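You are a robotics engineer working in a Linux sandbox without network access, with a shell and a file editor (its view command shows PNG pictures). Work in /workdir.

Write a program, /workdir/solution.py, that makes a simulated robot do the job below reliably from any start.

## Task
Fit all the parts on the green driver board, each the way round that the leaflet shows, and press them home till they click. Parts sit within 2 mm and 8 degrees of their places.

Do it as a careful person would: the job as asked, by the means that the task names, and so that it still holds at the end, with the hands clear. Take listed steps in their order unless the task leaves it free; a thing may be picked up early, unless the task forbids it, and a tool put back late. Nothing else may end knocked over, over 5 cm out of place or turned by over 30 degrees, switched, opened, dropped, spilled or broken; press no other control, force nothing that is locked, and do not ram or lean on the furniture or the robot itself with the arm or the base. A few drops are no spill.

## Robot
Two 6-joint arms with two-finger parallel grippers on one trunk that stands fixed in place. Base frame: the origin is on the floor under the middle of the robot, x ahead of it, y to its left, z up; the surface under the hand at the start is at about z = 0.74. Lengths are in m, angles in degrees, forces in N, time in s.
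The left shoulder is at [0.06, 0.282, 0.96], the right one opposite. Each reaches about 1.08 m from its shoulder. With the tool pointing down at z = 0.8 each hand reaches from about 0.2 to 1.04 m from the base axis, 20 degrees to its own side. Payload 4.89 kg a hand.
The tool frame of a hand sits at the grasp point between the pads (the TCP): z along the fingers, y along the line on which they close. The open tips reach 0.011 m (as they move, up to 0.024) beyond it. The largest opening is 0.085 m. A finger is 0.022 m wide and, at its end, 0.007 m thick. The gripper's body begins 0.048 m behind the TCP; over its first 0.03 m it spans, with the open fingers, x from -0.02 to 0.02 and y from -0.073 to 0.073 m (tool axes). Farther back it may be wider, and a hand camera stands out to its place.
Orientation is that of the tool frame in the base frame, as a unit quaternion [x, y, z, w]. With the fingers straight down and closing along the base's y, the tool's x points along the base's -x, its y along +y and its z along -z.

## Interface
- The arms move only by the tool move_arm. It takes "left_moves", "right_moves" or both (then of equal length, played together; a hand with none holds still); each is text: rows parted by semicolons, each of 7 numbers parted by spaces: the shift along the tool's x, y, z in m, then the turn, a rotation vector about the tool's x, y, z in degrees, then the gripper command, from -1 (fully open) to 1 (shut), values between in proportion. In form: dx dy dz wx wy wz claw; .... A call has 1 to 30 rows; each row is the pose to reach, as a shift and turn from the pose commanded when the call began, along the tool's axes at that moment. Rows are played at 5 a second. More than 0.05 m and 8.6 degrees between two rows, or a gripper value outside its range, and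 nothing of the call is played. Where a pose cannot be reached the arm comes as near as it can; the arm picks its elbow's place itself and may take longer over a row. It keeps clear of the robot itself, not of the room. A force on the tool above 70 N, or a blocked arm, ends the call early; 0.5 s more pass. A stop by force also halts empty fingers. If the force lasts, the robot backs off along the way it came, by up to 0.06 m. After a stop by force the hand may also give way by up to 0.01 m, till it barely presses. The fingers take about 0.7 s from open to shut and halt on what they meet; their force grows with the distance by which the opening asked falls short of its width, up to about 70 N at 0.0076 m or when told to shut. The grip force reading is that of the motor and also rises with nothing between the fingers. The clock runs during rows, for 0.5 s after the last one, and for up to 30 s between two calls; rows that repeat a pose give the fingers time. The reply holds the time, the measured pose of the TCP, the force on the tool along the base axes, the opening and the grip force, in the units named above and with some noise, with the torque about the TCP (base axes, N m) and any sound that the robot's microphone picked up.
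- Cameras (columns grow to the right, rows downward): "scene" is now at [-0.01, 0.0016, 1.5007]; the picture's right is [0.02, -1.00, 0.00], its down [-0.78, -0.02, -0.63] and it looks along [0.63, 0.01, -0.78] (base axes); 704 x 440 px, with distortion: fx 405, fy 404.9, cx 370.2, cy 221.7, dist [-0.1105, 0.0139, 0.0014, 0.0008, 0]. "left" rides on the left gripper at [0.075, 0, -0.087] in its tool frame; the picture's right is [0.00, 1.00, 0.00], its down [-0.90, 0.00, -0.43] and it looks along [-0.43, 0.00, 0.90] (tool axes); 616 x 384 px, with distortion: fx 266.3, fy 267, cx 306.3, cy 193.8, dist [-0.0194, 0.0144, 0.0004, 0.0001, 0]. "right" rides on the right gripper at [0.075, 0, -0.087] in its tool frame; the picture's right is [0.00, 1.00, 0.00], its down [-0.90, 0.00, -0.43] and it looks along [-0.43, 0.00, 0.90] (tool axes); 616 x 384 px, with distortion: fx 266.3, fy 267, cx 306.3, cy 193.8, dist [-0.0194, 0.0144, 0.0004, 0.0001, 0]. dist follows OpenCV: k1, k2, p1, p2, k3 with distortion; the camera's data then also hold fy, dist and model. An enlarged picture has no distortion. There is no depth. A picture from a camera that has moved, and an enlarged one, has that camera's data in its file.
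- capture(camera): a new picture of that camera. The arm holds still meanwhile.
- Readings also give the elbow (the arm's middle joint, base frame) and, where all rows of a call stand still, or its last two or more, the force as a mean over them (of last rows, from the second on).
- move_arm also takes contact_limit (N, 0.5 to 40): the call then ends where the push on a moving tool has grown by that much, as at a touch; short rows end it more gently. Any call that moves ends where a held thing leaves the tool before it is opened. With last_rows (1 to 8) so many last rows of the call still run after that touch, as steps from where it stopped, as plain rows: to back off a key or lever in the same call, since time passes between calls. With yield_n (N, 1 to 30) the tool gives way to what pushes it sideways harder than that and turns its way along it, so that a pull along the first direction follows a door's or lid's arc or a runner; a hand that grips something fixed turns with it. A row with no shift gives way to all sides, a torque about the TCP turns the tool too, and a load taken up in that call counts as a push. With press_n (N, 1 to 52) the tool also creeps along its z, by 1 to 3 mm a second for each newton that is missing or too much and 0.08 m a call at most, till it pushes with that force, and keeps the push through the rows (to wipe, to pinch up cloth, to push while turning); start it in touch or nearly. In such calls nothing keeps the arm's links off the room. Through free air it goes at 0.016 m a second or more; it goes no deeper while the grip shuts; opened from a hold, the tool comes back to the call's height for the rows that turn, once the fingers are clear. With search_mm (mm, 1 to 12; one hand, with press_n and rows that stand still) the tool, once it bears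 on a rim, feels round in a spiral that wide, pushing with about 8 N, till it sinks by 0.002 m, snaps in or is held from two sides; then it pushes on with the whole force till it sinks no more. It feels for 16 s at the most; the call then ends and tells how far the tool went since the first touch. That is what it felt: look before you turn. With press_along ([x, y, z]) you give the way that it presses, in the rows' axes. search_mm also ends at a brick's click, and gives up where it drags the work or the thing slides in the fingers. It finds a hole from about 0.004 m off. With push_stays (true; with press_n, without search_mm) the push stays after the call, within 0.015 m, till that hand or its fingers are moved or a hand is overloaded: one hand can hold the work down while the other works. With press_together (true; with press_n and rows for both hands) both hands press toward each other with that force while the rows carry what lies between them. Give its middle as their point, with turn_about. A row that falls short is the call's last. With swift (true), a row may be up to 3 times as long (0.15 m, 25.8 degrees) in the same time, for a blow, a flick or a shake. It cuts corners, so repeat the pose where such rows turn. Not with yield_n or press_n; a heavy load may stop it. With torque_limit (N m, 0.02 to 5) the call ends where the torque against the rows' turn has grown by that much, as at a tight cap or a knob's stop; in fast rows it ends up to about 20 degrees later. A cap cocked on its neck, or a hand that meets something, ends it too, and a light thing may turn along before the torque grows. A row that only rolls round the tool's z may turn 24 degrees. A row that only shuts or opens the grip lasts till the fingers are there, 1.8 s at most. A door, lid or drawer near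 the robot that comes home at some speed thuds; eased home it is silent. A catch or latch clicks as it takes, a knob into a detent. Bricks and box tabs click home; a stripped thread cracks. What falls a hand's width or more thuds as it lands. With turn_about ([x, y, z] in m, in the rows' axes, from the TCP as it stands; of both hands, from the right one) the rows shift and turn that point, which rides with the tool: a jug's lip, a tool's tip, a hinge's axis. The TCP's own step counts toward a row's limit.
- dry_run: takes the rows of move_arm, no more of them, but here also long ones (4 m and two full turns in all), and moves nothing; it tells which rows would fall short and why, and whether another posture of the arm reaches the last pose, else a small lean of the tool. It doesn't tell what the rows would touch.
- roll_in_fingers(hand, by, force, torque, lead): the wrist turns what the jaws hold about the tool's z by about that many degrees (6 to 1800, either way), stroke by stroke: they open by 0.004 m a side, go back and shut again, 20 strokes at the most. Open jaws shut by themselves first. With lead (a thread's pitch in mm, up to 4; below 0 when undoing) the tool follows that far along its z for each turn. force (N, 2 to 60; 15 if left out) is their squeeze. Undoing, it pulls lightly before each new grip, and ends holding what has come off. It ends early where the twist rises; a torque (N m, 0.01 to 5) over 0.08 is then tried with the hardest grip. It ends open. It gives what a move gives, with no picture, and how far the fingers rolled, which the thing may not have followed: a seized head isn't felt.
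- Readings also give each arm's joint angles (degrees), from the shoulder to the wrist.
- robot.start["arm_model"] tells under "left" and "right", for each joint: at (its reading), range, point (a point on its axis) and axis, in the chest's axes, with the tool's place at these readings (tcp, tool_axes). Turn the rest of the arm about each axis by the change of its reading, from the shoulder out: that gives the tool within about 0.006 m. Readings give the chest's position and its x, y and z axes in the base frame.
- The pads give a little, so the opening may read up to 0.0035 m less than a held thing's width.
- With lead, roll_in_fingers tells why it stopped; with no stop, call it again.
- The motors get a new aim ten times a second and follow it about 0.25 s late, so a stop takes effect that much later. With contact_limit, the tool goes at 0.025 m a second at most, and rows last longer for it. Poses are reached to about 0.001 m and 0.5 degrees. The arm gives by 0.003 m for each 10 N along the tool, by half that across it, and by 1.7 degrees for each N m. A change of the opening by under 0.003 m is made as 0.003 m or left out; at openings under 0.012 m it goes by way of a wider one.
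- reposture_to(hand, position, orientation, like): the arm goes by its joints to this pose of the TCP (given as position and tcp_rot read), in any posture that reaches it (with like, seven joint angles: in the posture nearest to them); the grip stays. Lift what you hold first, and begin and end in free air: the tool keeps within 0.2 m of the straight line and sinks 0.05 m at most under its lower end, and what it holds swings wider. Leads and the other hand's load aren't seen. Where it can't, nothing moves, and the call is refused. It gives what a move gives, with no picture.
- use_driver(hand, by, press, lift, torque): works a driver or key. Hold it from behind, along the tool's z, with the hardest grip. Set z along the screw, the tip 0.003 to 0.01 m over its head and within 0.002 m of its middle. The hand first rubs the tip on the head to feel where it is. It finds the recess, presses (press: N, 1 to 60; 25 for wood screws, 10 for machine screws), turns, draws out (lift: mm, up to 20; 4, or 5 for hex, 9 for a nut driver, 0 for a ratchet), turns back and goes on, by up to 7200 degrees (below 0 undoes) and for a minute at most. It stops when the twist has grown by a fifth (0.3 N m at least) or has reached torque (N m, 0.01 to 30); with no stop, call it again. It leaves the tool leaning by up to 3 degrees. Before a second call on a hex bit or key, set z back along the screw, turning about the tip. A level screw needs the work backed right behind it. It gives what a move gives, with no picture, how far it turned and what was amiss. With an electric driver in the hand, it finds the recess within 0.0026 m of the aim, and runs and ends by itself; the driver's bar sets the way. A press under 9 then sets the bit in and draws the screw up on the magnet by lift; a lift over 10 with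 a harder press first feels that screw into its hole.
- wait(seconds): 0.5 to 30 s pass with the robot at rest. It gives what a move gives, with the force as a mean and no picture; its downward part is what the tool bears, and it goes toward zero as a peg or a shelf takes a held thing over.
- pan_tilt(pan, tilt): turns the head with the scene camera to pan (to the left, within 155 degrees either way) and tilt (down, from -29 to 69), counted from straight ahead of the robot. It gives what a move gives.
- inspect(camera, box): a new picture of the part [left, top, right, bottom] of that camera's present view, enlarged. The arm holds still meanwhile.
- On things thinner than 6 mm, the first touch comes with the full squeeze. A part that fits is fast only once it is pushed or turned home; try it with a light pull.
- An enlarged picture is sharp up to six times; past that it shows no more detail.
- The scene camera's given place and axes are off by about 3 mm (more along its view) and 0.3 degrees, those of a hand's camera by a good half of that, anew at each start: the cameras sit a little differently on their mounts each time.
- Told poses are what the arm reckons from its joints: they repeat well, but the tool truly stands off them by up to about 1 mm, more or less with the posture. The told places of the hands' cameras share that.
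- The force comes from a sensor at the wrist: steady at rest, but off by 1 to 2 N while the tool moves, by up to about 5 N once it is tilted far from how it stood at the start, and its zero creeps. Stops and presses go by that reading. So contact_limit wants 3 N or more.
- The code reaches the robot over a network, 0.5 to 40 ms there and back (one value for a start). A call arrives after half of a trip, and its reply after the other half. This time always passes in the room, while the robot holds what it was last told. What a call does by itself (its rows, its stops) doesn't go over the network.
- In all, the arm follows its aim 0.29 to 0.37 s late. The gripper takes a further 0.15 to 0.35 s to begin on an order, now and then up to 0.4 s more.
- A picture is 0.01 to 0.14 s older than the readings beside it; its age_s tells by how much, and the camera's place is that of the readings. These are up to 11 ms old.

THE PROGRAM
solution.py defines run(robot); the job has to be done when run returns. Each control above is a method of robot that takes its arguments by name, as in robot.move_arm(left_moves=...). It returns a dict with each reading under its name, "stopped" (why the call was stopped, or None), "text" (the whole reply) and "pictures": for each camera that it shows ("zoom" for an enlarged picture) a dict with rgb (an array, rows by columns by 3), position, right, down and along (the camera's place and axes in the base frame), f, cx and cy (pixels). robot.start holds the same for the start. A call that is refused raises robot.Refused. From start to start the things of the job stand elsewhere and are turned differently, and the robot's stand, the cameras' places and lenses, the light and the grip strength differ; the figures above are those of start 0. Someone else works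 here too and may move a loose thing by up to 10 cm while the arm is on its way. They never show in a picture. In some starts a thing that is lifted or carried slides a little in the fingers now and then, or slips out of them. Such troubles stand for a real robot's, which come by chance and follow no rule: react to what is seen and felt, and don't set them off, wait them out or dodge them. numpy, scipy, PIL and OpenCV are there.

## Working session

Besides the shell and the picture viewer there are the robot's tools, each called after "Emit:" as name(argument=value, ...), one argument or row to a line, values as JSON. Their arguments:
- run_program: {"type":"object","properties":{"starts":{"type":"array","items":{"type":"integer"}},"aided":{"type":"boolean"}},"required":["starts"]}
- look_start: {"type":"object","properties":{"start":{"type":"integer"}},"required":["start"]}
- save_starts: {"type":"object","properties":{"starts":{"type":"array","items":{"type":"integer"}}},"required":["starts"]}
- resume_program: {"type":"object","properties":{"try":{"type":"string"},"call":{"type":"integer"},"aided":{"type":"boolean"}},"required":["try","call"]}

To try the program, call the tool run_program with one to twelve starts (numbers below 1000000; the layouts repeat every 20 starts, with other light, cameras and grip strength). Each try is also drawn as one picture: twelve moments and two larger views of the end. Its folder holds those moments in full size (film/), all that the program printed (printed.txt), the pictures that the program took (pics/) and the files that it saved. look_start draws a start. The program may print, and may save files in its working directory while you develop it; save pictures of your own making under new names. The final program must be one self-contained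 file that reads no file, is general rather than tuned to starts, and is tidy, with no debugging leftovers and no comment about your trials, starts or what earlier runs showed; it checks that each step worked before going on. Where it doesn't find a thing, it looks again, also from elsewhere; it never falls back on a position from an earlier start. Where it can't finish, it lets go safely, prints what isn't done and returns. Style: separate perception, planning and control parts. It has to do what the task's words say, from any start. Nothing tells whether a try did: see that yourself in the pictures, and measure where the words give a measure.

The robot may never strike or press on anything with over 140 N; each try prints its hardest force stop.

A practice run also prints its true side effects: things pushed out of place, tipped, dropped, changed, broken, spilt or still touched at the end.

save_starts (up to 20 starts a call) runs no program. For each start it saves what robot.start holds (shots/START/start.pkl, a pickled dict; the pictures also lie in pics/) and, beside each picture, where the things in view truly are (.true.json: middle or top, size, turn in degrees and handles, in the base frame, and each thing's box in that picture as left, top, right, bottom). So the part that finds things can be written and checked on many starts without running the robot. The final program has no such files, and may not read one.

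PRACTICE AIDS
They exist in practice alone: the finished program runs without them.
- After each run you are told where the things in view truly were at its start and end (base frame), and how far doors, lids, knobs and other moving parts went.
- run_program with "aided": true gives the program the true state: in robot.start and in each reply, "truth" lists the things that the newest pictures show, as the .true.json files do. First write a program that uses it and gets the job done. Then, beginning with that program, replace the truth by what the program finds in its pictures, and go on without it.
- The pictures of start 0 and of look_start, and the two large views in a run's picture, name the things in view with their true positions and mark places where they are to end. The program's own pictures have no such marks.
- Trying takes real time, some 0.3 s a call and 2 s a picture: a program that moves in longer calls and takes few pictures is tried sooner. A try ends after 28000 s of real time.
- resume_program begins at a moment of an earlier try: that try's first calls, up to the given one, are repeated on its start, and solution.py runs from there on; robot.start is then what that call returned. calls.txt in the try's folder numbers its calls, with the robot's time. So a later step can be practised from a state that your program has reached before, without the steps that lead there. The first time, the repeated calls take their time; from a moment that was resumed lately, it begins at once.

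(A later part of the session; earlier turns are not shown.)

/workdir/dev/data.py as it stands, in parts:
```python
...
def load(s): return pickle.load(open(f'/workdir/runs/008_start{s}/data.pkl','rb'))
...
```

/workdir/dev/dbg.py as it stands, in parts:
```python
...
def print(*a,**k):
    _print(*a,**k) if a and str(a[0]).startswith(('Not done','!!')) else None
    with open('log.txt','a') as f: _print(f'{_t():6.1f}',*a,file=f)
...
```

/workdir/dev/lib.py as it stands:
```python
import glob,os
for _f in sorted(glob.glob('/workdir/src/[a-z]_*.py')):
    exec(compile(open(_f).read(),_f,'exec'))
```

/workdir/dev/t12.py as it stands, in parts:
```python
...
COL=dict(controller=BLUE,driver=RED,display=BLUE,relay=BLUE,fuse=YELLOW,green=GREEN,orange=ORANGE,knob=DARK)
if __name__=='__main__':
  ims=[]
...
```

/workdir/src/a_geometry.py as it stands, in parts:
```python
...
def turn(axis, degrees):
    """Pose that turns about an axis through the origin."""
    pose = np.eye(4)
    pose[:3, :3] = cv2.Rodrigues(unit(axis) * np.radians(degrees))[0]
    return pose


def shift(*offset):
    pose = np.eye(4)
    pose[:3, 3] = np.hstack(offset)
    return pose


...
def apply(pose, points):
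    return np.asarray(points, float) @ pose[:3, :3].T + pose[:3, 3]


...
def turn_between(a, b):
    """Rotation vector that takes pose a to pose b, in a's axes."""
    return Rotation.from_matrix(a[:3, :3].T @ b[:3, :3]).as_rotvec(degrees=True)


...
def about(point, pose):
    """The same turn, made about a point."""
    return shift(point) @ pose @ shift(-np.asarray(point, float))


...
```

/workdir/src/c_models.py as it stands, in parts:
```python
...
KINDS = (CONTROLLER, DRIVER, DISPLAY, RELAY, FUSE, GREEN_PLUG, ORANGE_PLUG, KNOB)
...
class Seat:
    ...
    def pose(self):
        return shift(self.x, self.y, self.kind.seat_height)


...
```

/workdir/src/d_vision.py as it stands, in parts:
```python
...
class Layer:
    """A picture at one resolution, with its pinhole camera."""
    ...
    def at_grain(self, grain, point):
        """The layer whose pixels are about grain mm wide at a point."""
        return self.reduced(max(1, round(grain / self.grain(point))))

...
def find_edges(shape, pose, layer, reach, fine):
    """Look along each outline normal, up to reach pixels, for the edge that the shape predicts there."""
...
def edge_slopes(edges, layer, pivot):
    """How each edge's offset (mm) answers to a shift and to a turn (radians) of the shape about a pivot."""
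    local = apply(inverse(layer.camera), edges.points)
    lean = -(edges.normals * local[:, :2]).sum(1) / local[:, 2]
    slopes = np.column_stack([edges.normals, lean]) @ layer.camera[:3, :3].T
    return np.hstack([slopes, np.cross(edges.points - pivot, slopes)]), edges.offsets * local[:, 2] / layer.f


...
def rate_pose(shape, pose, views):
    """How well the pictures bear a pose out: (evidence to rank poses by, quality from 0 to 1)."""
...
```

```bash
cd /workdir; cat > dev/lg.sh <<'E'
#!/bin/bash
grep -v "reply {'stops so far': '[^']*'}$" $1/log.txt | sed -e "s/'stops so far': '[^']*'//; s/'stopped': None,\? \?//; s/stopped in row.*asked.*/TOUCH/; s/{}//; s/; the commanded pose.*//" | grep -v "reply {" | grep "^ *[0-9]" | cut -c1-${2:-170}
E
chmod +x dev/lg.sh; dev/lg.sh runs/010_start0 | tail -9; dev/lg.sh runs/010_start8 | grep -v "opening [1-9]\|  lower \[" | awk '!/press (20|40)/ || /snap/' | head -170
```

```text
 895.8   board ([0.5, 0.38, -1.08], [0.0, 0.0, -0.1]) 0.56 d090
 900.2   lower [0.51, -0.35, 1.94] [-0.5, 0.3, -0.6] touch
 900.2    lowered 1.94 [ 0.51 -0.35  1.94] [-0.5  0.3 -0.6] TOUCH
 902.5    press 10 [ 0.71 -0.45  1.64] [-3.4 -1.2 10.2] 16.7 
 904.7    press 20 [ 0.71 -0.45  1.54] [-5.6 -3.1 19.1] 16.7 
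 907.0    press 30 [ 0.71 -0.35  0.44] [-9.2 -4.6 29.7] 16.7 {'heard': 'snap', }
 909.2    press 40 [ 0.71 -0.15 -1.16] [-11.1  -5.9  39.1] 16.7 
 911.5    press 50 [ 0.71  0.75 -9.66] [-15.2  -5.2  50.6] 16.400000000000002 
 914.0   opening 23 22.9 0.1 [-0.1, 0.1, -1.1]
   3.7 board [709.5, 105.8, 739.9] d001 0.9
  12.1 things 13 [(3, 161.0, -13.0, 26), (4, 241.0, 17.0, 23), (6, -224.0, 72.0, 20), (2, -128.0, -147.0, 49), (2, -170.0, 89.0, 28), (4, 213.0, 102.0, 26), (5, -181.0, 1
  15.9   STOP right stopped in row 11 (right hand): the arm was blocked (forearm on something outside)
  15.9   travel failed right ([10.1, 70.1, -0.5], [0.3, -0.3, 1.4]) [-25.4, -17.4, 0.0, 119.8, 102.6, 89.6, -26.8] rearm leant on something, up to 67 N
  18.4 fix 0.86 [-1.55, 1.99, -6.06] d003
  23.4 table left 739.9
  30.6 fix 0.8 [-1.34, -0.9, 2.24] d004
  35.8 table right 739.6
  38.9   STOP right stopped in row 13 (right hand): the arm was blocked (forearm on something outside)
  38.9   travel failed right ([0.1, 56.2, -33.3], [0.3, -0.2, 0.2]) [-28.3, -17.4, 0.0, 124.8, 107.4, 89.5, -28.4] osition: [0.0, 0.0003, 0.9601]
  45.6 recognise controller q 0.31 at [562.0, 233.0, 758.1] off [-1.1, -0.7, 1.1] up [0.0, -0.2, 0.98] d005 3.5
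  45.6 PLAN controller CONTROLLER ('left', 'seat', 'w', 18, 'lean', 12.0, 0.0, 'cam', 0.0, 'up', [0.0, 0.0, 1.0], 'to', [668.0, 172.0, 770.0], 'cost', 0.24) 0.3
  54.4   confirm (([2.14, -0.31, -0.01], [-0.1, 0.0, 0.4]), 0.37) d006
  58.8   opening 0 0.0 62.8 [1.3, -1.7, 3.7]
  67.2 recognise controller q 0.28 at [560.2, 233.8, 757.4] off [-2.9, 0.0, 0.4] up [-0.01, -0.2, 0.98] d007 3.3
  75.5 recognise display q 0.38 at [593.9, 396.9, 756.1] off [-0.5, 4.0, -0.9] up [-0.02, 0.05, 1.0] d008 2.9
  83.8 recognise relay q 0.58 at [800.5, 390.0, 757.8] off [-0.7, 3.8, 0.8] up [-1.0, -0.0, -0.02] d009 3.2
  93.5 recognise relay q 0.56 at [799.6, 277.9, 757.5] off [0.6, 2.3, 0.5] up [1.0, -0.02, -0.01] d010 2.7
 107.3 things 13 [(3, 163.0, -14.0, 26), (4, 243.0, 17.0, 23), (6, -224.0, 73.0, 21), (2, -127.0, -146.0, 48), (2, -169.0, 91.0, 29), (4, 214.0, 102.0, 25), (5, -181.0, 1
 111.1   STOP right stopped in row 11 (right hand): the arm was blocked (forearm on something outside)
 111.1   travel failed right ([10.3, 70.8, -1.7], [0.6, -0.3, 1.9]) [-25.4, -17.4, 0.0, 120.0, 102.6, 89.3, -27.4] 0.0002, 0.0001, 0.9602]
 116.3 recognise controller q 0.35 at [560.2, 233.9, 757.5] off [-3.1, 1.3, 0.8] up [0.0, -0.19, 0.98] d012 3.3
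 116.3 PLAN controller CONTROLLER ('left', 'seat', 'w', 18, 'lean', 11.0, 0.0, 'cam', -0.0, 'up', [0.0, 0.0, 1.0], 'to', [668.0, 172.0, 770.0], 'cost', 0.24) 0.1
 121.4   confirm (([0.12, 0.32, -0.08], [0.2, -0.1, 0.1]), 0.47) d013
 125.3   opening 0 0.0 62.1 [0.0, -1.2, 5.3]
 133.1 recognise controller q 0.32 at [556.5, 235.8, 757.9] off [-6.7, 3.2, 1.1] up [0.0, -0.22, 0.98] d014 2.8
 133.1 PLAN controller CONTROLLER ('left', 'seat', 'w', 18, 'lean', 13.0, 0.0, 'cam', -0.0, 'up', [0.0, 0.0, 1.0], 'to', [668.0, 172.0, 770.0], 'cost', 0.25) 0.1
 140.0   confirm (([0.39, 0.29, -0.08], [0.2, -0.1, 0.3]), 0.42) d015
 143.9   opening 0 0.0 62.5 [-0.2, -2.7, 3.7]
 151.3 recognise controller q 0.42 at [548.7, 237.0, 753.8] off [-14.6, 4.4, -3.0] up [-0.01, 0.66, 0.75] d016 2.9
 151.3 PLAN controller CONTROLLER ('left', 'seat', 'w', 18, 'lean', 41.0, 0.0, 'cam', 0.0, 'up', [0.0, 0.0, 1.0], 'to', [668.0, 172.0, 770.0], 'cost', 0.82) 0.1
 158.6   confirm None d017
 164.5 recognise controller q 0.5 at [547.8, 236.6, 750.5] off [-15.4, 3.9, -6.3] up [-0.02, 0.54, 0.84] d018 2.8
 164.5 PLAN controller CONTROLLER ('left', 'seat', 'w', 18, 'lean', 33.0, 0.0, 'cam', 0.0, 'up', [0.0, 0.0, 1.0], 'to', [668.0, 172.0, 770.0], 'cost', 0.43) 0.1
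 171.3   confirm (([-1.56, 0.57, -0.07], [-0.2, -0.1, 0.1]), 0.77) d019
 175.6   opening 0 0.0 62.4 [-4.0, 1.8, 4.1]
 184.8 recognise controller q 0.37 at [549.4, 236.8, 754.2] off [-13.9, 4.2, -2.6] up [-0.02, 0.65, 0.76] d020 2.9
 184.8 PLAN controller CONTROLLER ('left', 'seat', 'w', 18, 'lean', 40.0, 0.0, 'cam', 0.0, 'up', [0.0, 0.0, 1.0], 'to', [668.0, 172.0, 770.0], 'cost', 0.69) 0.1
 192.1   confirm None d021
 203.1 recognise driver q 0.46 at [695.7, -54.7, 756.8] off [-0.0, 2.8, 0.0] up [-0.08, -0.01, 1.0] d022 1.1
 203.1 PLAN driver BASE ('right', 'seat', 'w', 8.8, 'lean', 4.0, 0.0, 'cam', 0.0, 'up', [0.0, 0.0, 1.0], 'to', [718.0, 98.0, 770.0], 'cost', 0.38) 0.4
 208.5   confirm (([0.11, -0.75, 0.03], [-0.1, -0.0, -0.7]), 0.65) d023
 212.6   opening 0 9.1 72.8 [-0.7, 0.0, -0.2]
 215.0   in hand ([-0.31, -0.32, -0.1], [0.0, 0.1, -0.1]) 0.45 d024
 215.0   board ([1.0, -1.4, -0.84], [0.0, 0.0, -0.1]) 0.79 d025
 218.9    lowered 3.75 [0.25 0.38 3.75] [-0.6  0.8  0.8] TOUCH
 221.1    press 10 [0.75 0.38 2.15] [-1.3 -0.2  7.3] 8.8 {'hardest press of base, trunk or arm so far': '33 N', 'stops so far': 3}
 223.3    press 20 [ 1.05  0.08 -1.45] [-4.  -4.1 19.4] 8.8 {'heard': 'snap', 'hardest press of base, trunk or arm so far': '33 N', 'stops so far': 3}
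 225.5    press 30 [ 1.05  0.08 -1.55] [-6.1 -5.6 30.4] 8.8 {'hardest press of base, trunk or arm so far': '33 N', 'stops so far': 3}
 229.9    press 50 [ 1.15  0.18 -2.85] [-11.3  -9.5  48.2] 8.8 {'hardest press of base, trunk or arm so far': '33 N', 'stops so far': 3}
 240.0 recognise driver q 0.62 at [857.6, -162.2, 752.4] off [1.5, -3.0, -4.3] up [0.97, 0.03, -0.26] d026 1.0
 240.0 PLAN driver SHOULDER ('right', 'table', 'w', 20.6, 'lean', 25.0, 26.0, 'cam', 0.4, 'up', [0.96, 0.0, -0.28], 'to', [504.0, -110.0, 750.0], 'cost', 2.57) 0.5
 249.5   confirm (([0.75, 0.79, 0.04], [-0.2, 0.3, -1.1]), 0.6) d027
 253.6   opening 0 21.3 73.1 [-1.6, 1.4, 1.1]
 257.1   in hand ([0.14, -0.04, 0.03], [0.1, 0.3, -0.0]) 0.35 d028
 261.4 PLAN driver SHOULDER ('right', 'table', 'w', 20.6, 'lean', 56.0, 38.0, 'cam', 0.8, 'up', [0.21, 0.0, 0.98], 'to', [497.0, -106.0, 741.0], 'cost', 3.34) 0.2
 263.3   confirm (([1.48, -0.05, 0.06], [-0.0, -0.0, 0.4]), 0.84) d029
 267.1   opening 0 20.6 72.7 [-2.9, 2.8, 2.3]
 271.4   in hand ([-0.41, -0.16, 0.05], [0.1, 4.8, -0.1]) 0.33 d030
 275.8 PLAN driver SHOULDER ('right', 'seat', 'w', 8.8, 'lean', 0.0, 0.0, 'cam', 0.0, 'up', [0.0, 0.0, 1.0], 'to', [718.0, 56.0, 770.0], 'cost', 0.5) 0.1
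 279.9   confirm (([2.35, -1.77, -0.02], [0.1, -0.0, -0.0]), 0.71) d031
 283.9   opening 0 8.8 72.4 [0.3, -0.3, -0.1]
 287.3   in hand ([0.1, -0.15, 0.06], [0.0, -0.6, -0.0]) 0.52 d032
 287.3   board ([0.28, 0.19, -0.63], [0.0, -0.0, 0.1]) 0.7 d033
 290.8    lowered 6.7 [0.83 0.11 6.7 ] [-0.5  0.4  0.6] TOUCH
 293.0    press 10 [0.73 0.21 6.4 ] [-3.4 -0.8 10.9] 8.8 {'hardest press of base, trunk or arm so far': '33 N', 'stops so far': 3}
 297.4    press 30 [0.63 0.31 6.3 ] [-8.8 -3.8 29.9] 8.8 {'hardest press of base, trunk or arm so far': '33 N', 'stops so far': 3}
 301.9    press 50 [0.53 0.41 2.6 ] [-13.   -7.8  46.5] 8.8 {'hardest press of base, trunk or arm so far': '33 N', 'stops so far': 3}
 308.9   STOP right stopped in row 18 (right hand): the arm was blocked (forearm on something outside)
 308.9   travel failed right ([28.0, 63.7, -25.4], [0.3, -0.2, 4.4]) [-25.2, -13.4, 0.0, 120.7, 107.4, 89.6, -29.5] sition: [0.0001, 0.0002, 0.96]
 316.5 recognise driver q 0.5 at [838.3, 163.1, 756.7] off [-4.4, 3.7, -0.1] up [0.95, 0.1, -0.29] d034 1.0
 316.5 PLAN driver ELBOW ('left', 'table', 'w', 20.6, 'lean', 32.0, 63.0, 'cam', -0.5, 'up', [0.21, 0.0, 0.98], 'to', [496.0, 172.0, 741.0], 'cost', 4.05) 0.2
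 321.0   confirm (([-1.68, 0.01, -0.05], [-0.8, 0.2, 2.2]), 0.61) d035
 325.1   opening 0 21.3 72.3 [-1.1, 1.3, -0.9]
 330.1   in hand ([-1.8, 0.15, -0.06], [0.1, -0.3, -0.1]) 0.33 d036
 334.3 PLAN driver ELBOW ('left', 'seat', 'w', 8.8, 'lean', 0.0, 0.0, 'cam', -0.0, 'up', [0.0, 0.0, 1.0], 'to', [719.0, 17.0, 770.0], 'cost', 0.44) 0.1
 338.7   confirm (([-0.65, -1.18, -0.0], [0.0, -0.1, 2.1]), 0.69) d037
 342.6   opening 0 9.1 72.6 [-1.4, -1.1, 1.4]
 345.6   in hand ([-0.14, -0.58, -0.08], [0.0, -0.0, -0.1]) 0.52 d038
 345.6   board ([0.65, -0.15, 0.05], [0.0, -0.0, -0.1]) 0.61 d039
 349.3    lowered 5.03 [0.36 0.46 5.03] [ 0.  -0.7  1.7] TOUCH
 351.5    press 10 [0.36 0.46 4.63] [-0.1  0.1 10.7] 8.8 {'the right forearm leant on something, up to 7 N': '', 'hardest press of base, trunk or arm so far': '33 N', 'st
 355.9    press 30 [0.26 0.36 4.53] [-5.4  2.1 29.9] 8.8 {'the right forearm leant on something, up to 7 N': '', 'hardest press of base, trunk or arm so far': '33 N', 'st
 360.3    press 50 [0.36 0.26 4.33] [-11.6   4.8  49.2] 8.8 {'the right forearm leant on something, up to 7 N': '', 'hardest press of base, trunk or arm so far': '33 N', 
 363.7 PLAN display DISPLAY ('left', 'seat', 'w', 27.9, 'lean', 3.0, 0.0, 'cam', -0.1, 'up', [0.0, 0.0, 1.0], 'to', [670.0, 102.0, 770.0], 'cost', 0.4) 0.3
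 367.9   confirm (([1.97, 0.37, -0.26], [-0.7, 0.2, 0.8]), 0.41) d040
 372.0   opening 0 26.9 72.7 [-0.8, -1.0, 2.1]
 375.7   in hand ([1.76, -0.16, 0.43], [0.1, 3.4, -0.2]) 0.38 d041
 375.7   board ([0.19, 0.11, -0.23], [0.0, 0.0, 0.0]) 0.72 d042
 377.0   STOP left stopped in row 2 (left hand): the held thing left the tool
 379.0    lowered 9.93 [-0.18 -0.35  9.93] [-0.7 -1.   1.6] TOUCH
 381.2    press 10 [ 0.12 -0.55  9.63] [-3.  -2.8  9.7] 0.0 {'the right forearm leant on something, up to 10 N': '', 'hardest press of base, trunk or arm so far': '33 N',
 385.6    press 30 [ 0.62 -0.95  4.63] [-7.9 -0.2 30.6] 0.0 {'the right forearm leant on something, up to 11 N': '', 'heard': 'snap', 'hardest press of base, trunk or arm
 390.0    press 50 [ 0.82 -0.95  4.43] [-12.1   1.8  49.4] 0.0 {'the right forearm leant on something, up to 12 N': '', 'hardest press of base, trunk or arm so far': '33 
 399.4 recognise orange plug q 0.5 at [834.2, 288.3, 755.4] off [1.5, 2.2, -1.3] up [0.97, 0.22, -0.03] d043 0.7
 399.4 PLAN relay RELAYS, far ('left', 'table', 'w', 19, 'lean', 30.0, 60.0, 'cam', -0.5, 'up', [0.0, 0.0, 1.0], 'to', [497.0, 315.0, 740.0], 'cost', 1.82) 0.5
 402.7   confirm (([2.12, -0.77, -0.13], [-0.1, 0.2, -0.2]), 0.69) d044
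 406.8   opening 0 19.2 72.8 [-1.3, 0.4, 2.0]
 411.3   in hand ([-1.98, 0.06, -0.11], [-0.0, 1.5, 0.1]) 0.69 d045
 415.6 PLAN relay RELAYS, far None 0.2
 415.6 PLAN relay RELAYS, near None 0.2
 423.6 recognise fuse q 0.57 at [786.9, 334.4, 753.2] off [3.9, 4.3, -3.6] up [0.02, 1.0, 0.03] d046 0.5
 423.6 PLAN fuse FUSE ('left', 'seat', 'w', 18.5, 'lean', 48.0, 40.0, 'cam', 0.7, 'up', [0.0, 0.0, 1.0], 'to', [720.0, 191.0, 770.0], 'cost', 1.48) 0.3
 431.9   confirm (([-3.69, -0.6, -0.06], [-0.0, 0.0, 0.0]), 0.71) d047
 435.8   opening 0 19.2 72.9 [-2.7, 1.0, 1.6]
 441.4   in hand ([2.4, -0.34, 0.34], [0.0, -0.7, 0.0]) 0.5 d048
 441.4   board ([-1.12, 0.14, 0.65], [-0.0, -0.0, -0.1]) 0.74 d049
 445.4    lowered 1.53 [-0.07 -0.25  1.53] [-2.3  1.2  4. ] None
 458.9 recognise green plug q 0.67 at [727.3, -137.1, 752.8] off [0.6, -0.3, -3.9] up [0.01, 1.0, -0.03] d050 0.8
 458.9 PLAN green plug BASE ('right', 'table', 'w', 15, 'lean', 27.0, 65.0, 'cam', -0.4, 'up', [0.0, 0.0, 1.0], 'to', [495.0, -105.0, 740.0], 'cost', 2.4) 0.4
 462.2   confirm (([-0.78, -0.57, 0.15], [-0.1, -0.0, -0.0]), 0.84) d051
 466.3   opening 0 15.0 72.2 [-0.8, 2.2, 0.7]
 470.5   in hand ([1.12, 0.02, 0.15], [-0.0, -1.0, 0.0]) 0.6 d052
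 474.7 PLAN green plug BASE ('right', 'seat', 'w', 15, 'lean', 0.0, 0.0, 'cam', -0.0, 'up', [0.0, 0.0, 1.0], 'to', [762.0, 97.0, 770.0], 'cost', 0.53) 0.1
 477.9   confirm (([-0.31, -0.98, 0.05], [0.2, -0.0, -0.3]), 0.83) d053
 482.0   opening 0 15.0 72.3 [-0.5, 0.2, -0.2]
 483.8   STOP right stopped in row 7 (right hand): the held thing left the tool
 483.8   travel failed right ([-189.78, -141.94, 18.35], [-0.1, 0.2, -62.5]) [23.9, 31.2, 0.0, 98.5, 129.5, 89.8, 86.6] 's z of: [80.0, -260.0]
 489.2 recognise green plug q 0.61 at [813.0, -106.7, 751.7] off [1.8, 1.8, -5.0] up [0.01, 1.0, 0.02] d054 0.8
 489.2 PLAN green plug BASE ('right', 'table', 'w', 15, 'lean', 1.0, 0.0, 'cam', -0.0, 'up', [0.0, 1.0, 0.0], 'to', [485.0, -105.0, 746.0], 'cost', 0.53) 0.5
 491.8   confirm (([0.92, 0.23, 0.07], [0.0, 0.0, 0.1]), 0.75) d055
 495.9   opening 0 15.0 72.4 [-0.8, -0.1, 0.5]
 499.2   in hand ([-0.18, -0.22, -0.06], [-0.0, -0.0, 0.0]) 0.57 d056
 503.5 PLAN green plug BASE ('right', 'table', 'w', 15, 'lean', 55.0, 35.0, 'cam', 0.8, 'up', [0.0, 0.0, 1.0], 'to', [495.0, -105.0, 740.0], 'cost', 1.49) 0.2
 506.0   confirm (([-2.5, 0.0, 0.06], [-0.0, 0.2, -0.0]), 0.7) d057
 510.1   opening 0 15.0 72.7 [0.5, 1.5, 1.3]
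 514.2   in hand ([-0.06, -0.38, -0.33], [-0.0, 0.5, -0.0]) 0.62 d058
 518.6 PLAN green plug BASE ('right', 'seat', 'w', 15, 'lean', 0.0, 0.0, 'cam', -0.0, 'up', [0.0, 0.0, 1.0], 'to', [762.0, 97.0, 770.0], 'cost', 0.62) 0.1
 521.0   confirm (([0.35, 0.05, 0.05], [-0.0, 0.1, -0.0]), 0.89) d059
 525.1   opening 0 15.0 72.6 [-0.9, 0.7, 0.5]
 533.6   in hand ([0.95, -0.4, 0.02], [-0.1, 1.0, 0.0]) 0.5 d060
 533.6   board ([0.91, 0.98, -0.9], [-0.0, -0.0, -0.2]) 0.65 d061
 537.2    lowered 5.53 [0.48 0.19 5.53] [-1.5  0.4  0.5] TOUCH
 539.4    press 10 [0.18 0.29 4.93] [-3.3 -1.1  9.3] 15.0 {'hardest press of base, trunk or arm so far': '33 N', 'stops so far': 4}
 543.8    press 30 [ 0.28  0.09 -0.17] [-9.5 -5.1 30.1] 15.0 {'heard': 'snap', 'hardest press of base, trunk or arm so far': '33 N', 'stops so far': 4}
 548.2    press 50 [ 0.38  0.29 -0.17] [-15.2  -9.4  50.1] 15.0 {'hardest press of base, trunk or arm so far': '33 N', 'stops so far': 4}
 558.4   STOP right stopped in row 27 (right hand): the arm was blocked (forearm on something outside)
 558.4   travel failed right ([31.0, 74.3, -23.6], [0.0, -0.2, 22.3]) [-23.3, -13.1, 0.0, 120.3, 107.3, 89.8, -45.5] hest position: [0.0, -0.0002, 0.9599]
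 565.7 recognise green plug q 0.7 at [820.9, 82.7, 758.7] off [1.8, 3.1, 1.9] up [-0.0, 1.0, -0.03] d062 0.7
 565.7 PLAN green plug SHOULDER ('left', 'table', 'w', 15, 'lean', 2.0, 0.0, 'cam', 0.0, 'up', [0.0, 1.0, 0.0], 'to', [488.0, 42.0, 746.0], 'cost', 0.46) 0.3
 570.0   confirm (([-2.03, 0.74, -0.08], [-0.0, 0.0, -0.2]), 0.86) d063
 574.1   opening 0 15.0 73.0 [-1.0, -0.5, 0.4]
 577.7   in hand ([0.66, 0.04, 0.21], [-0.0, 0.5, 0.0]) 0.46 d064
 581.3 PLAN green plug SHOULDER ('right', 'table', 'w', 15, 'lean', 35.0, 55.0, 'cam', -0.6, 'up', [0.0, 0.0, 1.0], 'to', [496.0, 37.0, 740.0], 'cost', 1.66) 0.2
 589.7   confirm (([3.47, -0.69, 0.0], [0.1, 0.4, -0.0]), 0.86) d065
 593.8   opening 0 15.0 72.5 [-0.2, 0.1, 0.2]
 598.1   in hand ([1.03, -0.32, -0.03], [-0.0, -3.5, -0.1]) 0.3 d066
 602.1 PLAN green plug SHOULDER ('left', 'seat', 'w', 15, 'lean', 0.0, 0.0, 'cam', -0.0, 'up', [0.0, 0.0, 1.0], 'to', [763.0, 58.0, 770.0], 'cost', 0.61) 0.1
 608.9   STOP right stopped in row 27 (right hand): the arm was blocked (forearm on something outside)
 608.9   travel failed right ([4.0, 62.1, -23.7], [-0.6, -4.6, 16.1]) [-28.2, -20.1, 0.0, 126.2, 110.2, 87.7, -44.3] t position: [0.0001, -0.0002, 0.9599]
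 615.4   confirm (([-2.44, 1.36, 0.07], [-0.0, -0.1, -0.2]), 0.87) d067
 619.3   opening 0 15.0 72.3 [-0.7, -1.1, 0.5]
 627.7   in hand ([1.59, -0.43, 0.07], [-0.1, 1.7, -0.0]) 0.58 d068
 627.7   board ([0.71, -0.79, 0.28], [0.0, -0.0, 0.2]) 0.61 d069
 631.2    lowered 7.31 [ 0.15 -0.22  7.31] [-1.1 -0.1  1.6] TOUCH
 633.4    press 10 [ 0.05 -0.72  6.81] [-3.2  0.6  8.7] 15.0 {'hardest press of base, trunk or arm so far': '33 N', 'stops so far': 6}
 637.8    press 30 [ 0.25 -0.82  6.41] [-7.8  2.6 29.4] 15.0 {'hardest press of base, trunk or arm so far': '33 N', 'stops so far': 6}
 642.2    press 50 [ 0.55 -0.92  6.21] [-11.6   4.   49.9] 15.0 {'hardest press of base, trunk or arm so far': '33 N', 'stops so far': 6}
 655.8 things 6 [(2, -205.0, -212.0, 27), (4, 188.0, -175.0, 30), (2, -129.0, -163.0, 49), (5, -181.0, 122.0, 23), (2, -282.0, 91.0, 33), (1, 66.0, -110.0, 20)] d070
 664.2 recognise green plug q 0.58 at [536.1, -78.9, 747.2] off [-0.7, 4.5, -1.5] up [1.0, 0.0, -0.02] d071 0.7
 664.2 PLAN green plug ELBOW ('right', 'table', 'w', 12, 'lean', 46.0, 45.0, 'cam', 0.7, 'up', [0.0, 0.0, 1.0], 'to', [497.0, -105.0, 740.0], 'cost', 1.81) 0.2
 669.1   confirm (([-1.79, -0.44, 0.03], [-0.0, 0.0, -1.0]), 0.67) d072
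 673.2   opening 0 11.9 72.6 [-0.5, 0.8, 0.3]
 677.2   in hand ([-0.39, -0.04, -0.12], [0.0, -2.8, 0.0]) 0.32 d073
 681.5 PLAN green plug ELBOW ('right', 'seat', 'w', 15, 'lean', 0.0, 0.0, 'cam', -0.0, 'up', [0.0, 0.0, 1.0], 'to', [764.0, 17.0, 770.0], 'cost', 0.49) 0.1
 685.7   confirm (([-0.95, 0.39, 0.02], [0.1, -0.0, 0.2]), 0.87) d074
 689.8   opening 0 15.0 73.2 [-1.3, 0.5, 0.2]
 694.1   in hand ([-0.59, -0.17, -0.15], [-0.0, 1.4, -0.0]) 0.61 d075
 694.1   board ([0.04, -0.03, -0.14], [0.0, -0.0, 0.1]) 0.43 d076
 697.8    lowered 4.84 [-0.15 -0.11  4.84] [-0.3  1.1 -0.2] TOUCH
```

```bash
cd /workdir; ls -l --time-style=full-iso runs/010_start0/{d001*.jpg,d045*.jpg,d090*.jpg,log.txt,film.png} | cut -c25-; ls runs/010_start0 | grep -v "^d[0-9]"; head -30 runs/010_start0/calls.txt | cut -c1-150; ls shots/8 shots/8/pics; du -sh runs/010_start0; df -h . | tail -1
```

```text
  124727 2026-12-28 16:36:51.669574207 +0000 runs/010_start0/d001_board.jpg
   42646 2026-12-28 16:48:59.066883336 +0000 runs/010_start0/d045_held_relay.jpg
   65414 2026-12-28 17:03:08.734358965 +0000 runs/010_start0/d090_reg.jpg
 1336784 1970-01-01 00:00:00.000000000 +0000 runs/010_start0/film.png
   48223 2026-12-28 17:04:24.788657194 +0000 runs/010_start0/log.txt
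calls.txt
film
film.png
log.txt
pics
printed.txt
solution.py
1 1.7 s move_arm
2 1.7 s inspect
3 3.0 s move_arm
4 3.0 s inspect
5 5.8 s move_arm
6 5.8 s inspect
7 7.3 s move_arm
8 7.3 s inspect
9 9.2 s move_arm
10 9.2 s inspect
11 11.2 s move_arm
12 11.2 s inspect
13 14.4 s move_arm
14 17.0 s move_arm
15 17.0 s inspect
16 17.0 s inspect
17 19.4 s move_arm
18 21.2 s move_arm
19 22.3 s move_arm
20 25.6 s move_arm
21 28.6 s move_arm
22 28.6 s inspect
23 28.6 s inspect
24 30.2 s move_arm
25 30.3 s inspect
26 30.3 s inspect
27 32.5 s move_arm
28 32.6 s inspect
29 32.6 s inspect
30 34.9 s move_arm
shots/8:
pics
start.pkl

shots/8/pics:
000_left.json
000_left.png
000_left.true.json
000_right.json
000_right.png
000_right.true.json
000_scene.json
000_scene.png
000_scene.true.json
134M	runs/010_start0
/dev/vda        252G  2.4G   79G   3% /
```

View /workdir/runs/010_start8/film.png

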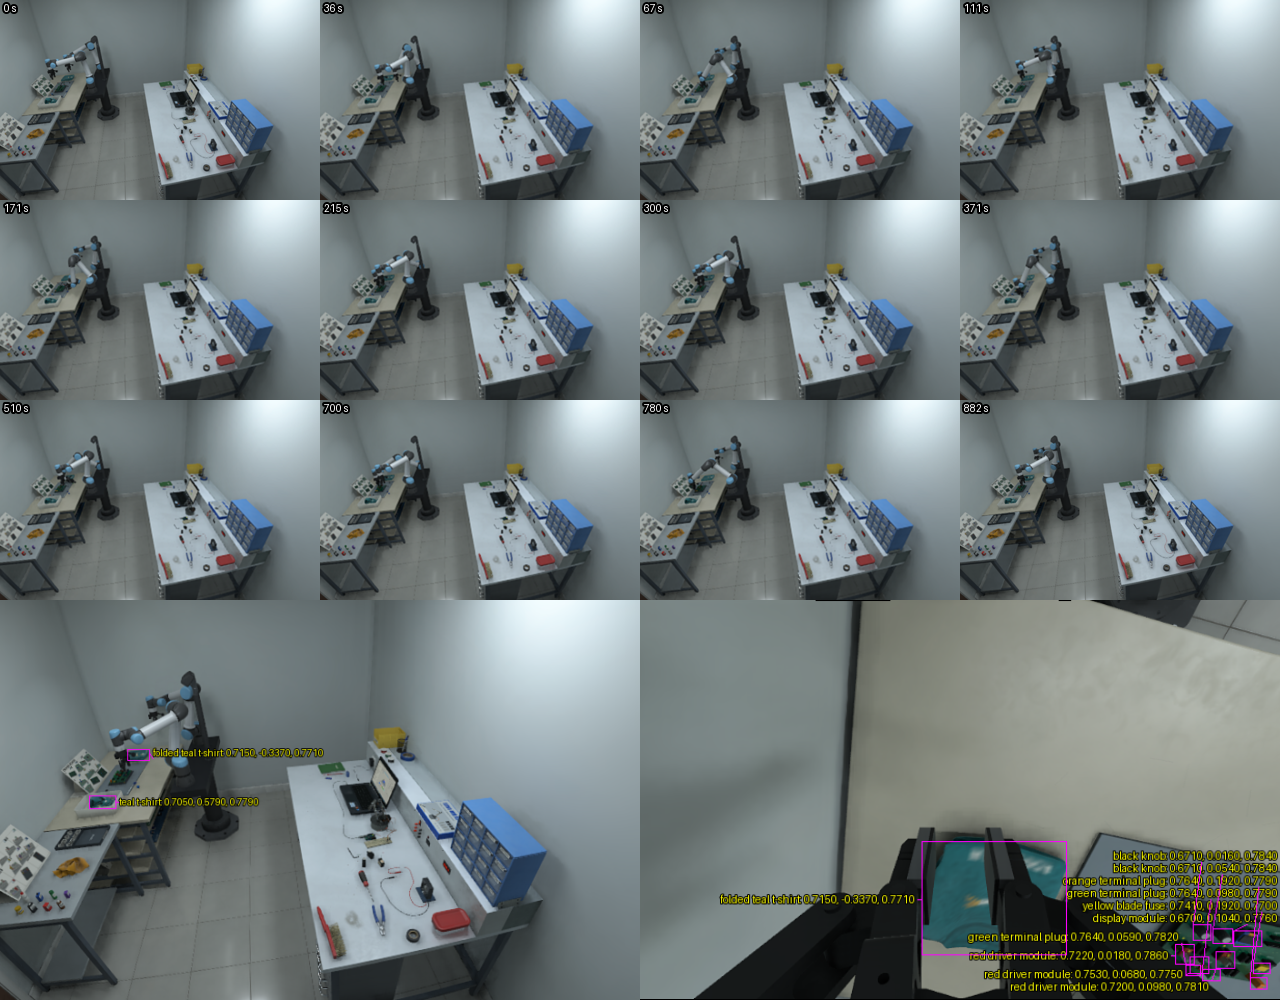

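```bash
cd /workdir/dev; cat > t17.py <<'E'
from util import *
import pickle
st=pickle.load(open('../shots/8/start.pkl','rb'))
m=st['arm_model']['right']; print({k:np.round(v,3).tolist() for k,v in m.items()})
def fk(q):
    P=np.array(m['point'])*1000; A=np.array(m['axis']); T=np.eye(4); out=[]
    for i in range(7):
        out.append(apply(T,P[i])+(0,0,960))
        if np.linalg.norm(A[i])>0.5: T=T@about(P[i],turn(A[i],q[i]-m['at'][i]))
    out.append(apply(T,np.array(m['tcp'])*1000)+(0,0,960)); return np.round(out)
for q in ([-25.4,-17.4,0,119.8,102.6,89.6,-26.8],[-28.3, -17.4, 0.0, 124.8, 107.4, 89.5, -28.4],[-23.3, -13.1, 0.0, 120.3, 107.3, 89.8, -45.5]): print(fk(q).tolist())
for s in range(20):
    st=pickle.load(open(f'../shots/{s}/start.pkl','rb')); p=st['pictures']['scene']
    print(s,np.round(p['position'],2),np.round(p['along'],2),st['right_position'],st['left_position'])
E
python t17.py; ls ../runs/010_start8/film; grep -n "wall\|leant" ../runs/010_start8/printed.txt | head
```

```text
00_0s.png
01_36s.png
02_67s.png
03_111s.png
04_171s.png
05_215s.png
06_300s.png
07_371s.png
08_510s.png
09_700s.png
10_780s.png
11_882s.pngTraceback (most recent call last):
  File "/workdir/dev/t17.py", line 4, in <module>
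    m=st['arm_model']['right']; print({k:np.round(v,3).tolist() for k,v in m.items()})
                                         ~~~~~~~~^^^^^
    return _wrapfunc(a, 'round', decimals=decimals, out=out)
    return _wrapit(obj, method, *args, **kwds)
    result = getattr(arr, method)(*args, **kwds)
numpy._core._exceptions._UFuncOutputCastingError: Cannot cast ufunc 'multiply' output from dtype('float64') to dtype('bool') with casting rule 'same_kind'
```

```bash
cd /workdir/dev; sed -i 's/; print({k:np.round.*$/; print(m)/' t17.py; python t17.py
```

```text
{'at': [16.75, 11.04, 0.0, 100.47, 111.46, 90.0, 16.79], 'range': [[-170.0, 170.0], [-95.0, 112.0], [0.0, 0.0], [2.0, 164.0], [-66.0, 273.0], [-170.0, 170.0], [-175.0, 175.0]], 'point': [[0.06, -0.42, 0.0], [0.0202, -0.2879, 0.0], [0.0202, -0.2879, 0.0], [0.1359, -0.3898, 0.4171], [0.4852, -0.2848, 0.2734], [0.4486, -0.1631, 0.2734], [0.5442, -0.1344, 0.1733]], 'axis': [[0.0, 0.0, 1.0], [-0.2882, 0.9576, 0.0], [0.0, 0.0, 0.0], [-0.2882, 0.9576, 0.0], [0.2882, -0.9576, 0.0], [-0.9576, -0.2882, 0.0008], [-0.0007, -0.0002, -1.0]], 'slides': [False, False, False, False, False, False, False], 'tcp': [0.5441, -0.1344, 0.0313], 'tool_axes': [[-1.0, 0.0007, 0.0007], [0.0007, 1.0, -0.0002], [-0.0007, -0.0002, -1.0]]}
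[[60.0, -420.0, 960.0], [119.0, -295.0, 960.0], [119.0, -295.0, 960.0], [-52.0, -359.0, 1366.0], [294.0, -523.0, 1281.0], [349.0, -409.0, 1281.0], [439.0, -451.0, 1182.0], [440.0, -450.0, 1040.0]]
[[60.0, -420.0, 960.0], [125.0, -299.0, 960.0], [125.0, -299.0, 960.0], [-49.0, -354.0, 1366.0], [281.0, -531.0, 1248.0], [341.0, -419.0, 1248.0], [429.0, -466.0, 1148.0], [430.0, -465.0, 1006.0]]
[[60.0, -420.0, 960.0], [115.0, -293.0, 960.0], [115.0, -293.0, 960.0], [-26.0, -375.0, 1374.0], [318.0, -524.0, 1258.0], [369.0, -407.0, 1258.0], [461.0, -446.0, 1158.0], [461.0, -446.0, 1016.0]]
0 [-0.01  0.    1.5 ] [ 0.63  0.01 -0.78] [0.5473, -0.1222, 1.0891] [0.5727, 0.2878, 1.0369]
1 [-1.6   2.83  1.41] [ 0.26 -0.95 -0.15] [0.6607, -0.2307, 1.0784] [0.6691, 0.3714, 1.0164]
2 [-0.01  0.01  1.5 ] [ 0.66  0.05 -0.75] [0.5535, -0.2367, 1.0888] [0.6262, 0.277, 1.0558]
3 [-1.42  2.83  1.75] [ 0.15 -0.89 -0.43] [0.5192, -0.2114, 1.0312] [0.5922, 0.2948, 1.0863]
4 [-1.26  2.69  1.9 ] [ 0.11 -0.84 -0.53] [0.5423, -0.1426, 1.069] [0.5697, 0.353, 1.0299]
5 [-1.43  2.72  1.75] [ 0.15 -0.89 -0.43] [0.6376, -0.3124, 1.0549] [0.6506, 0.258, 0.9957]
6 [-0.01  0.01  1.5 ] [ 0.66  0.07 -0.74] [0.6661, -0.3569, 0.9907] [0.5776, 0.2267, 0.9995]
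7 [-1.16  2.67  2.26] [ 0.03 -0.71 -0.71] [0.5278, -0.1884, 1.0736] [0.6756, 0.4328, 1.0806]
8 [-0.69  2.87  2.13] [-0.17 -0.81 -0.56] [0.544, -0.1344, 0.9913] [0.6094, 0.3824, 1.0985]
9 [-1.33  2.64  1.84] [ 0.16 -0.85 -0.5 ] [0.5152, -0.2203, 1.0921] [0.6429, 0.2056, 1.0309]
10 [-1.32  2.5   2.1 ] [ 0.17 -0.72 -0.68] [0.6072, -0.2485, 1.0231] [0.5724, 0.1858, 1.0407]
11 [-0.01  0.    1.51] [ 0.68  0.03 -0.73] [0.6395, -0.1588, 1.004] [0.5109, 0.2311, 1.0735]
12 [-1.37  2.7   2.1 ] [ 0.11 -0.75 -0.65] [0.5328, -0.1733, 1.0069] [0.49, 0.3715, 1.0123]
13 [-1.47  2.47  2.17] [ 0.22 -0.65 -0.73] [0.6344, -0.3661, 1.0816] [0.5716, 0.1591, 1.0945]
14 [-0.01  0.01  1.5 ] [ 0.62  0.06 -0.78] [0.5166, -0.2183, 1.0275] [0.5349, 0.1673, 1.0658]
15 [-1.31  2.76  1.81] [ 0.08 -0.89 -0.46] [0.5633, -0.2452, 1.0375] [0.5356, 0.1646, 1.0517]
16 [-1.4   2.66  1.77] [ 0.16 -0.88 -0.45] [0.6324, -0.2581, 1.0595] [0.6817, 0.1946, 0.9923]
17 [-1.08  2.68  2.08] [-0.05 -0.81 -0.58] [0.5508, -0.3255, 1.0019] [0.5462, 0.1272, 1.0077]
18 [-1.28  2.76  1.87] [ 0.04 -0.88 -0.48] [0.6534, -0.3357, 1.0995] [0.6044, 0.1987, 1.0955]
19 [-0.81  2.78  2.18] [-0.16 -0.79 -0.59] [0.5344, -0.1695, 1.0861] [0.4964, 0.261, 1.0962]
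```

```bash
cd /workdir; cat > dev/sh.py <<'E'
import sys,glob,cv2,numpy as np
# usage: sh.py run cols width d001 d002 ...
run,cols,w=sys.argv[1],int(sys.argv[2]),int(sys.argv[3]); tiles=[]
for n in sys.argv[4:]:
    r=run
    if ':' in n: r,n=n.split(':'); r=glob.glob(f'/workdir/runs/{r}')[0]
    else: r=glob.glob(f'/workdir/runs/{run}')[0]
    for f in sorted(glob.glob(f'{r}/d{int(n):03d}*.jpg')):
        im=cv2.imread(f)
        for i in range(im.shape[1]//616):
            t=cv2.resize(im[:,616*i:616*i+616],(w,w*385//616),interpolation=cv2.INTER_AREA); cv2.putText(t,f.split('/')[-2][4:]+' '+f.split('/')[-1][:-4],(3,14),0,0.5,(0,255,255),1); tiles.append(t)
while len(tiles)%cols: tiles.append(tiles[0]*0)
cv2.imwrite('/workdir/tmp/a.png',np.vstack([np.hstack(tiles[i:i+cols]) for i in range(0,len(tiles),cols)]))
E
python dev/sh.py 010_start8 2 616 3 4 5 
```

```text
(no output)
```

View /workdir/tmp/a.png

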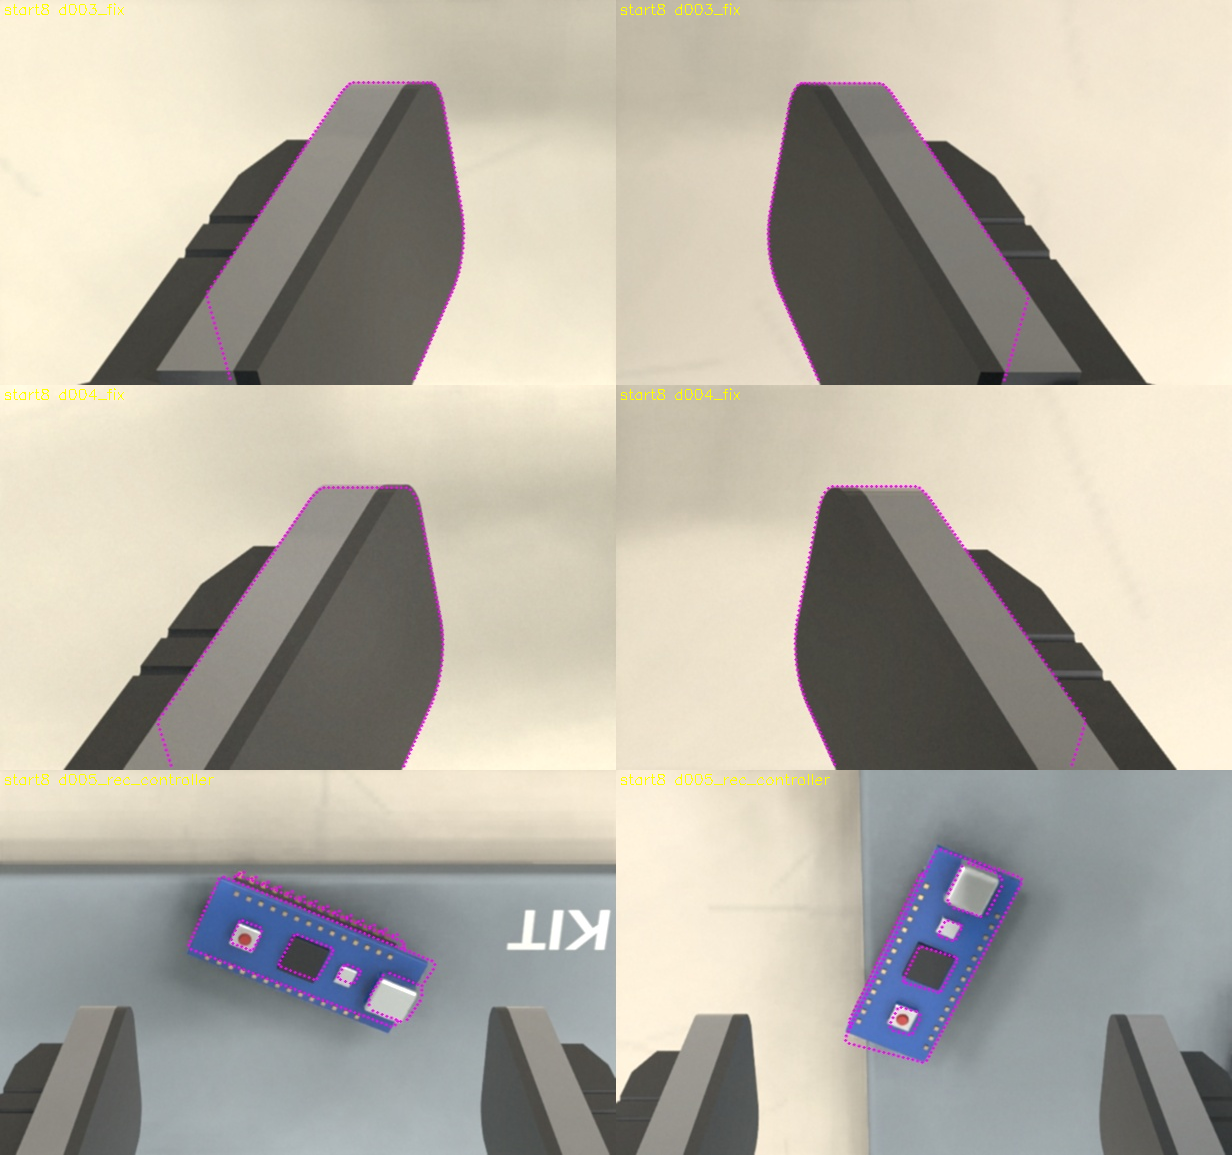

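```bash
cd /workdir/dev; cat > t18.py <<'E'
from util import *
import pickle,glob,sys,re
K={k.name:k for k in KINDS}
def load(f):
    d=pickle.load(open(f,'rb')); d['views']=[Layer(v['rgb'].astype(np.float32),v['camera'],v['f'],v['centre'],v['covers']) for v in d['views']]; return d
def bundle(items,fixslack=(4,4,6,0.4,0.4,0.4),stages=((0.7,7,4),(0.35,5,3),(0.12,5,4)),fscale=0):
    # items: [shape,pose,views,slack]
    fix=np.eye(4); n=len(items); N=6*n+6
    scale=np.array([1]*3+[np.pi/180]*3)
    stiff=np.diag(np.hstack([1/(np.array(it[3])*scale)**2 for it in items]+[1/(np.array(fixslack)*scale)**2])); moved=np.zeros(N)
    for grain,reach,rounds in stages:
        for _ in range(rounds):
            S,O,W=[],[],[]
            for i,(shape,pose,views,_) in enumerate(items):
                c=apply(pose,shape.middle)
                for v in views:
                    l=v.at_grain(grain,c); l.camera=v.told@fix
                    e=find_edges(shape,pose,l,reach,grain<0.3)
                    if e is None: continue
                    s,o=edge_slopes(e,l,c); sc,_=edge_slopes(e,l,l.camera[:3,3])
                    row=np.zeros((len(o),N)); row[:,6*i:6*i+6]=s; row[:,-6:]=-sc@np.kron(np.eye(2),l.camera[:3,:3])
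                    S.append(row);O.append(o);W.append(e.strengths)
            S,O,W=np.vstack(S),np.hstack(O),np.hstack(W); step=np.zeros(N)
            for spread in grain*np.array([reach,reach/2,2,1.5]):
                t=W/(1+((O-S@step)/spread)**2)/(6*grain)**2
                step=np.linalg.solve(S.T@(S*t[:,None])+stiff,S.T@(O*t)-stiff@moved)
            moved+=step
            for i,it in enumerate(items):
                s=step[6*i:6*i+6]; it[1]=shift(s[:3])@about(apply(it[1],it[0].middle),turn(s[3:],np.degrees(np.linalg.norm(s[3:]))))@it[1]
            s=step[-6:]; fix=fix@shift(s[:3])@turn(s[3:],np.degrees(np.linalg.norm(s[3:])))
    return fix
if __name__=='__main__':
  run=sys.argv[1]
  items=[]
  for n in sys.argv[2:]:
    d=load(glob.glob(f'../runs/{run}/d{int(n):03d}*.pkl')[0])
    for v in d['views']: v.told=v.camera.copy()
    items.append([K[d['kind']].shape,d['pose'],d['views'],(20,20,20,40,40,40)])
  fix=bundle(items); print(fix[:3,3].round(2),turn_between(np.eye(4),fix).round(2))
  for it in items:
    for v in it[2]:
        for l in v._reduced.values(): l.camera=v.told@fix
    print(apply(it[1],it[0].middle).round(1),it[1][2,:3].round(2),np.round(rate_pose(it[0],it[1],it[2]),2))
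E
python t18.py 010_start8 5 8 9 10 43 46 34 62; python t18.py 010_start8 22 26 50 54 71; python t18.py 010_start0 7 39 43 47 56 60 77;python t18.py 010_start0 21 27 33 61 67 83 87
```

```text
[ 1.15 -0.77 -1.62] [-0.01 -0.04 -0.05]
[563.3 233.3 756.1] [-0.01 -0.01  1.  ] [607.11   0.76]
[594.4 397.4 754.9] [-0.    0.01  1.  ] [561.7    0.78]
[799.9 391.  757.2] [-1. -0. -0.] [479.89   0.9 ]
[800.7 278.1 756.8] [1. 0. 0.] [495.53   0.88]
[833.3 288.7 754.6] [ 1.    0.03 -0.03] [246.55   0.73]
[786.1 334.7 751.7] [0.01 1.   0.04] [277.08   0.85]
[837.5 164.  756.8] [ 0.96  0.   -0.28] [125.88   0.77]
[820.3  83.9 755.6] [ 0.    1.   -0.02] [334.55   0.82]
[0.63 0.13 2.07] [ 0.05 -0.02 -0.05]
[695.3 -55.2 757.2] [0.01 0.   1.  ] [111.06   0.72]
[ 857.8 -161.4  753.8] [ 0.96  0.   -0.28] [187.16   0.84]
[ 727.6 -136.9  752.5] [-0.01  1.   -0.03] [320.99   0.68]
[ 813.2 -106.2  752.3] [ 0.01  1.   -0.01] [334.39   0.84]
[535.6 -78.8 746.6] [ 1.    0.   -0.01] [263.34   0.67]
[-0.61 -0.29 -0.28] [-0.01  0.03  0.  ]
[502.  257.9 754.5] [-0.01 -0.    1.  ] [614.55   0.8 ]
[484.6 166.8 745.2] [-0.  0.  1.] [593.69   0.84]
[696.9 218.  755.6] [ 1. -0. -0.] [470.26   0.85]
[770.5 280.6 755.7] [ 1.   -0.   -0.01] [496.08   0.92]
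[468.8 185.3 751.3] [ 0.   -0.01  1.  ] [421.39   0.76]
[706.2 360.3 750.2] [-0.01  1.    0.04] [272.89   0.91]
[627.3 206.8 753.4] [ 1.    0.01 -0.  ] [252.21   0.79]
[ 0.2   0.33 -0.06] [ 0.1  -0.13 -0.04]
[ 766.1 -179.9  755.7] [ 0.96 -0.01 -0.28] [190.3    0.81]
[794.3 -24.5 756.2] [ 0.96 -0.   -0.29] [194.59   0.76]
[ 685.6 -128.3  755.9] [ 0.96  0.01 -0.28] [149.85   0.79]
[ 749.3 -125.6  754.6] [-0.    1.   -0.03] [335.95   0.81]
[ 816.3 -214.5  754.6] [ 0.    1.   -0.01] [328.47   0.81]
[347.1 -56.2 748.4] [0. 0. 1.] [154.09   0.84]
[528.3 -43.6 756.1] [ 0.   -0.01  1.  ] [129.87   0.64]
```

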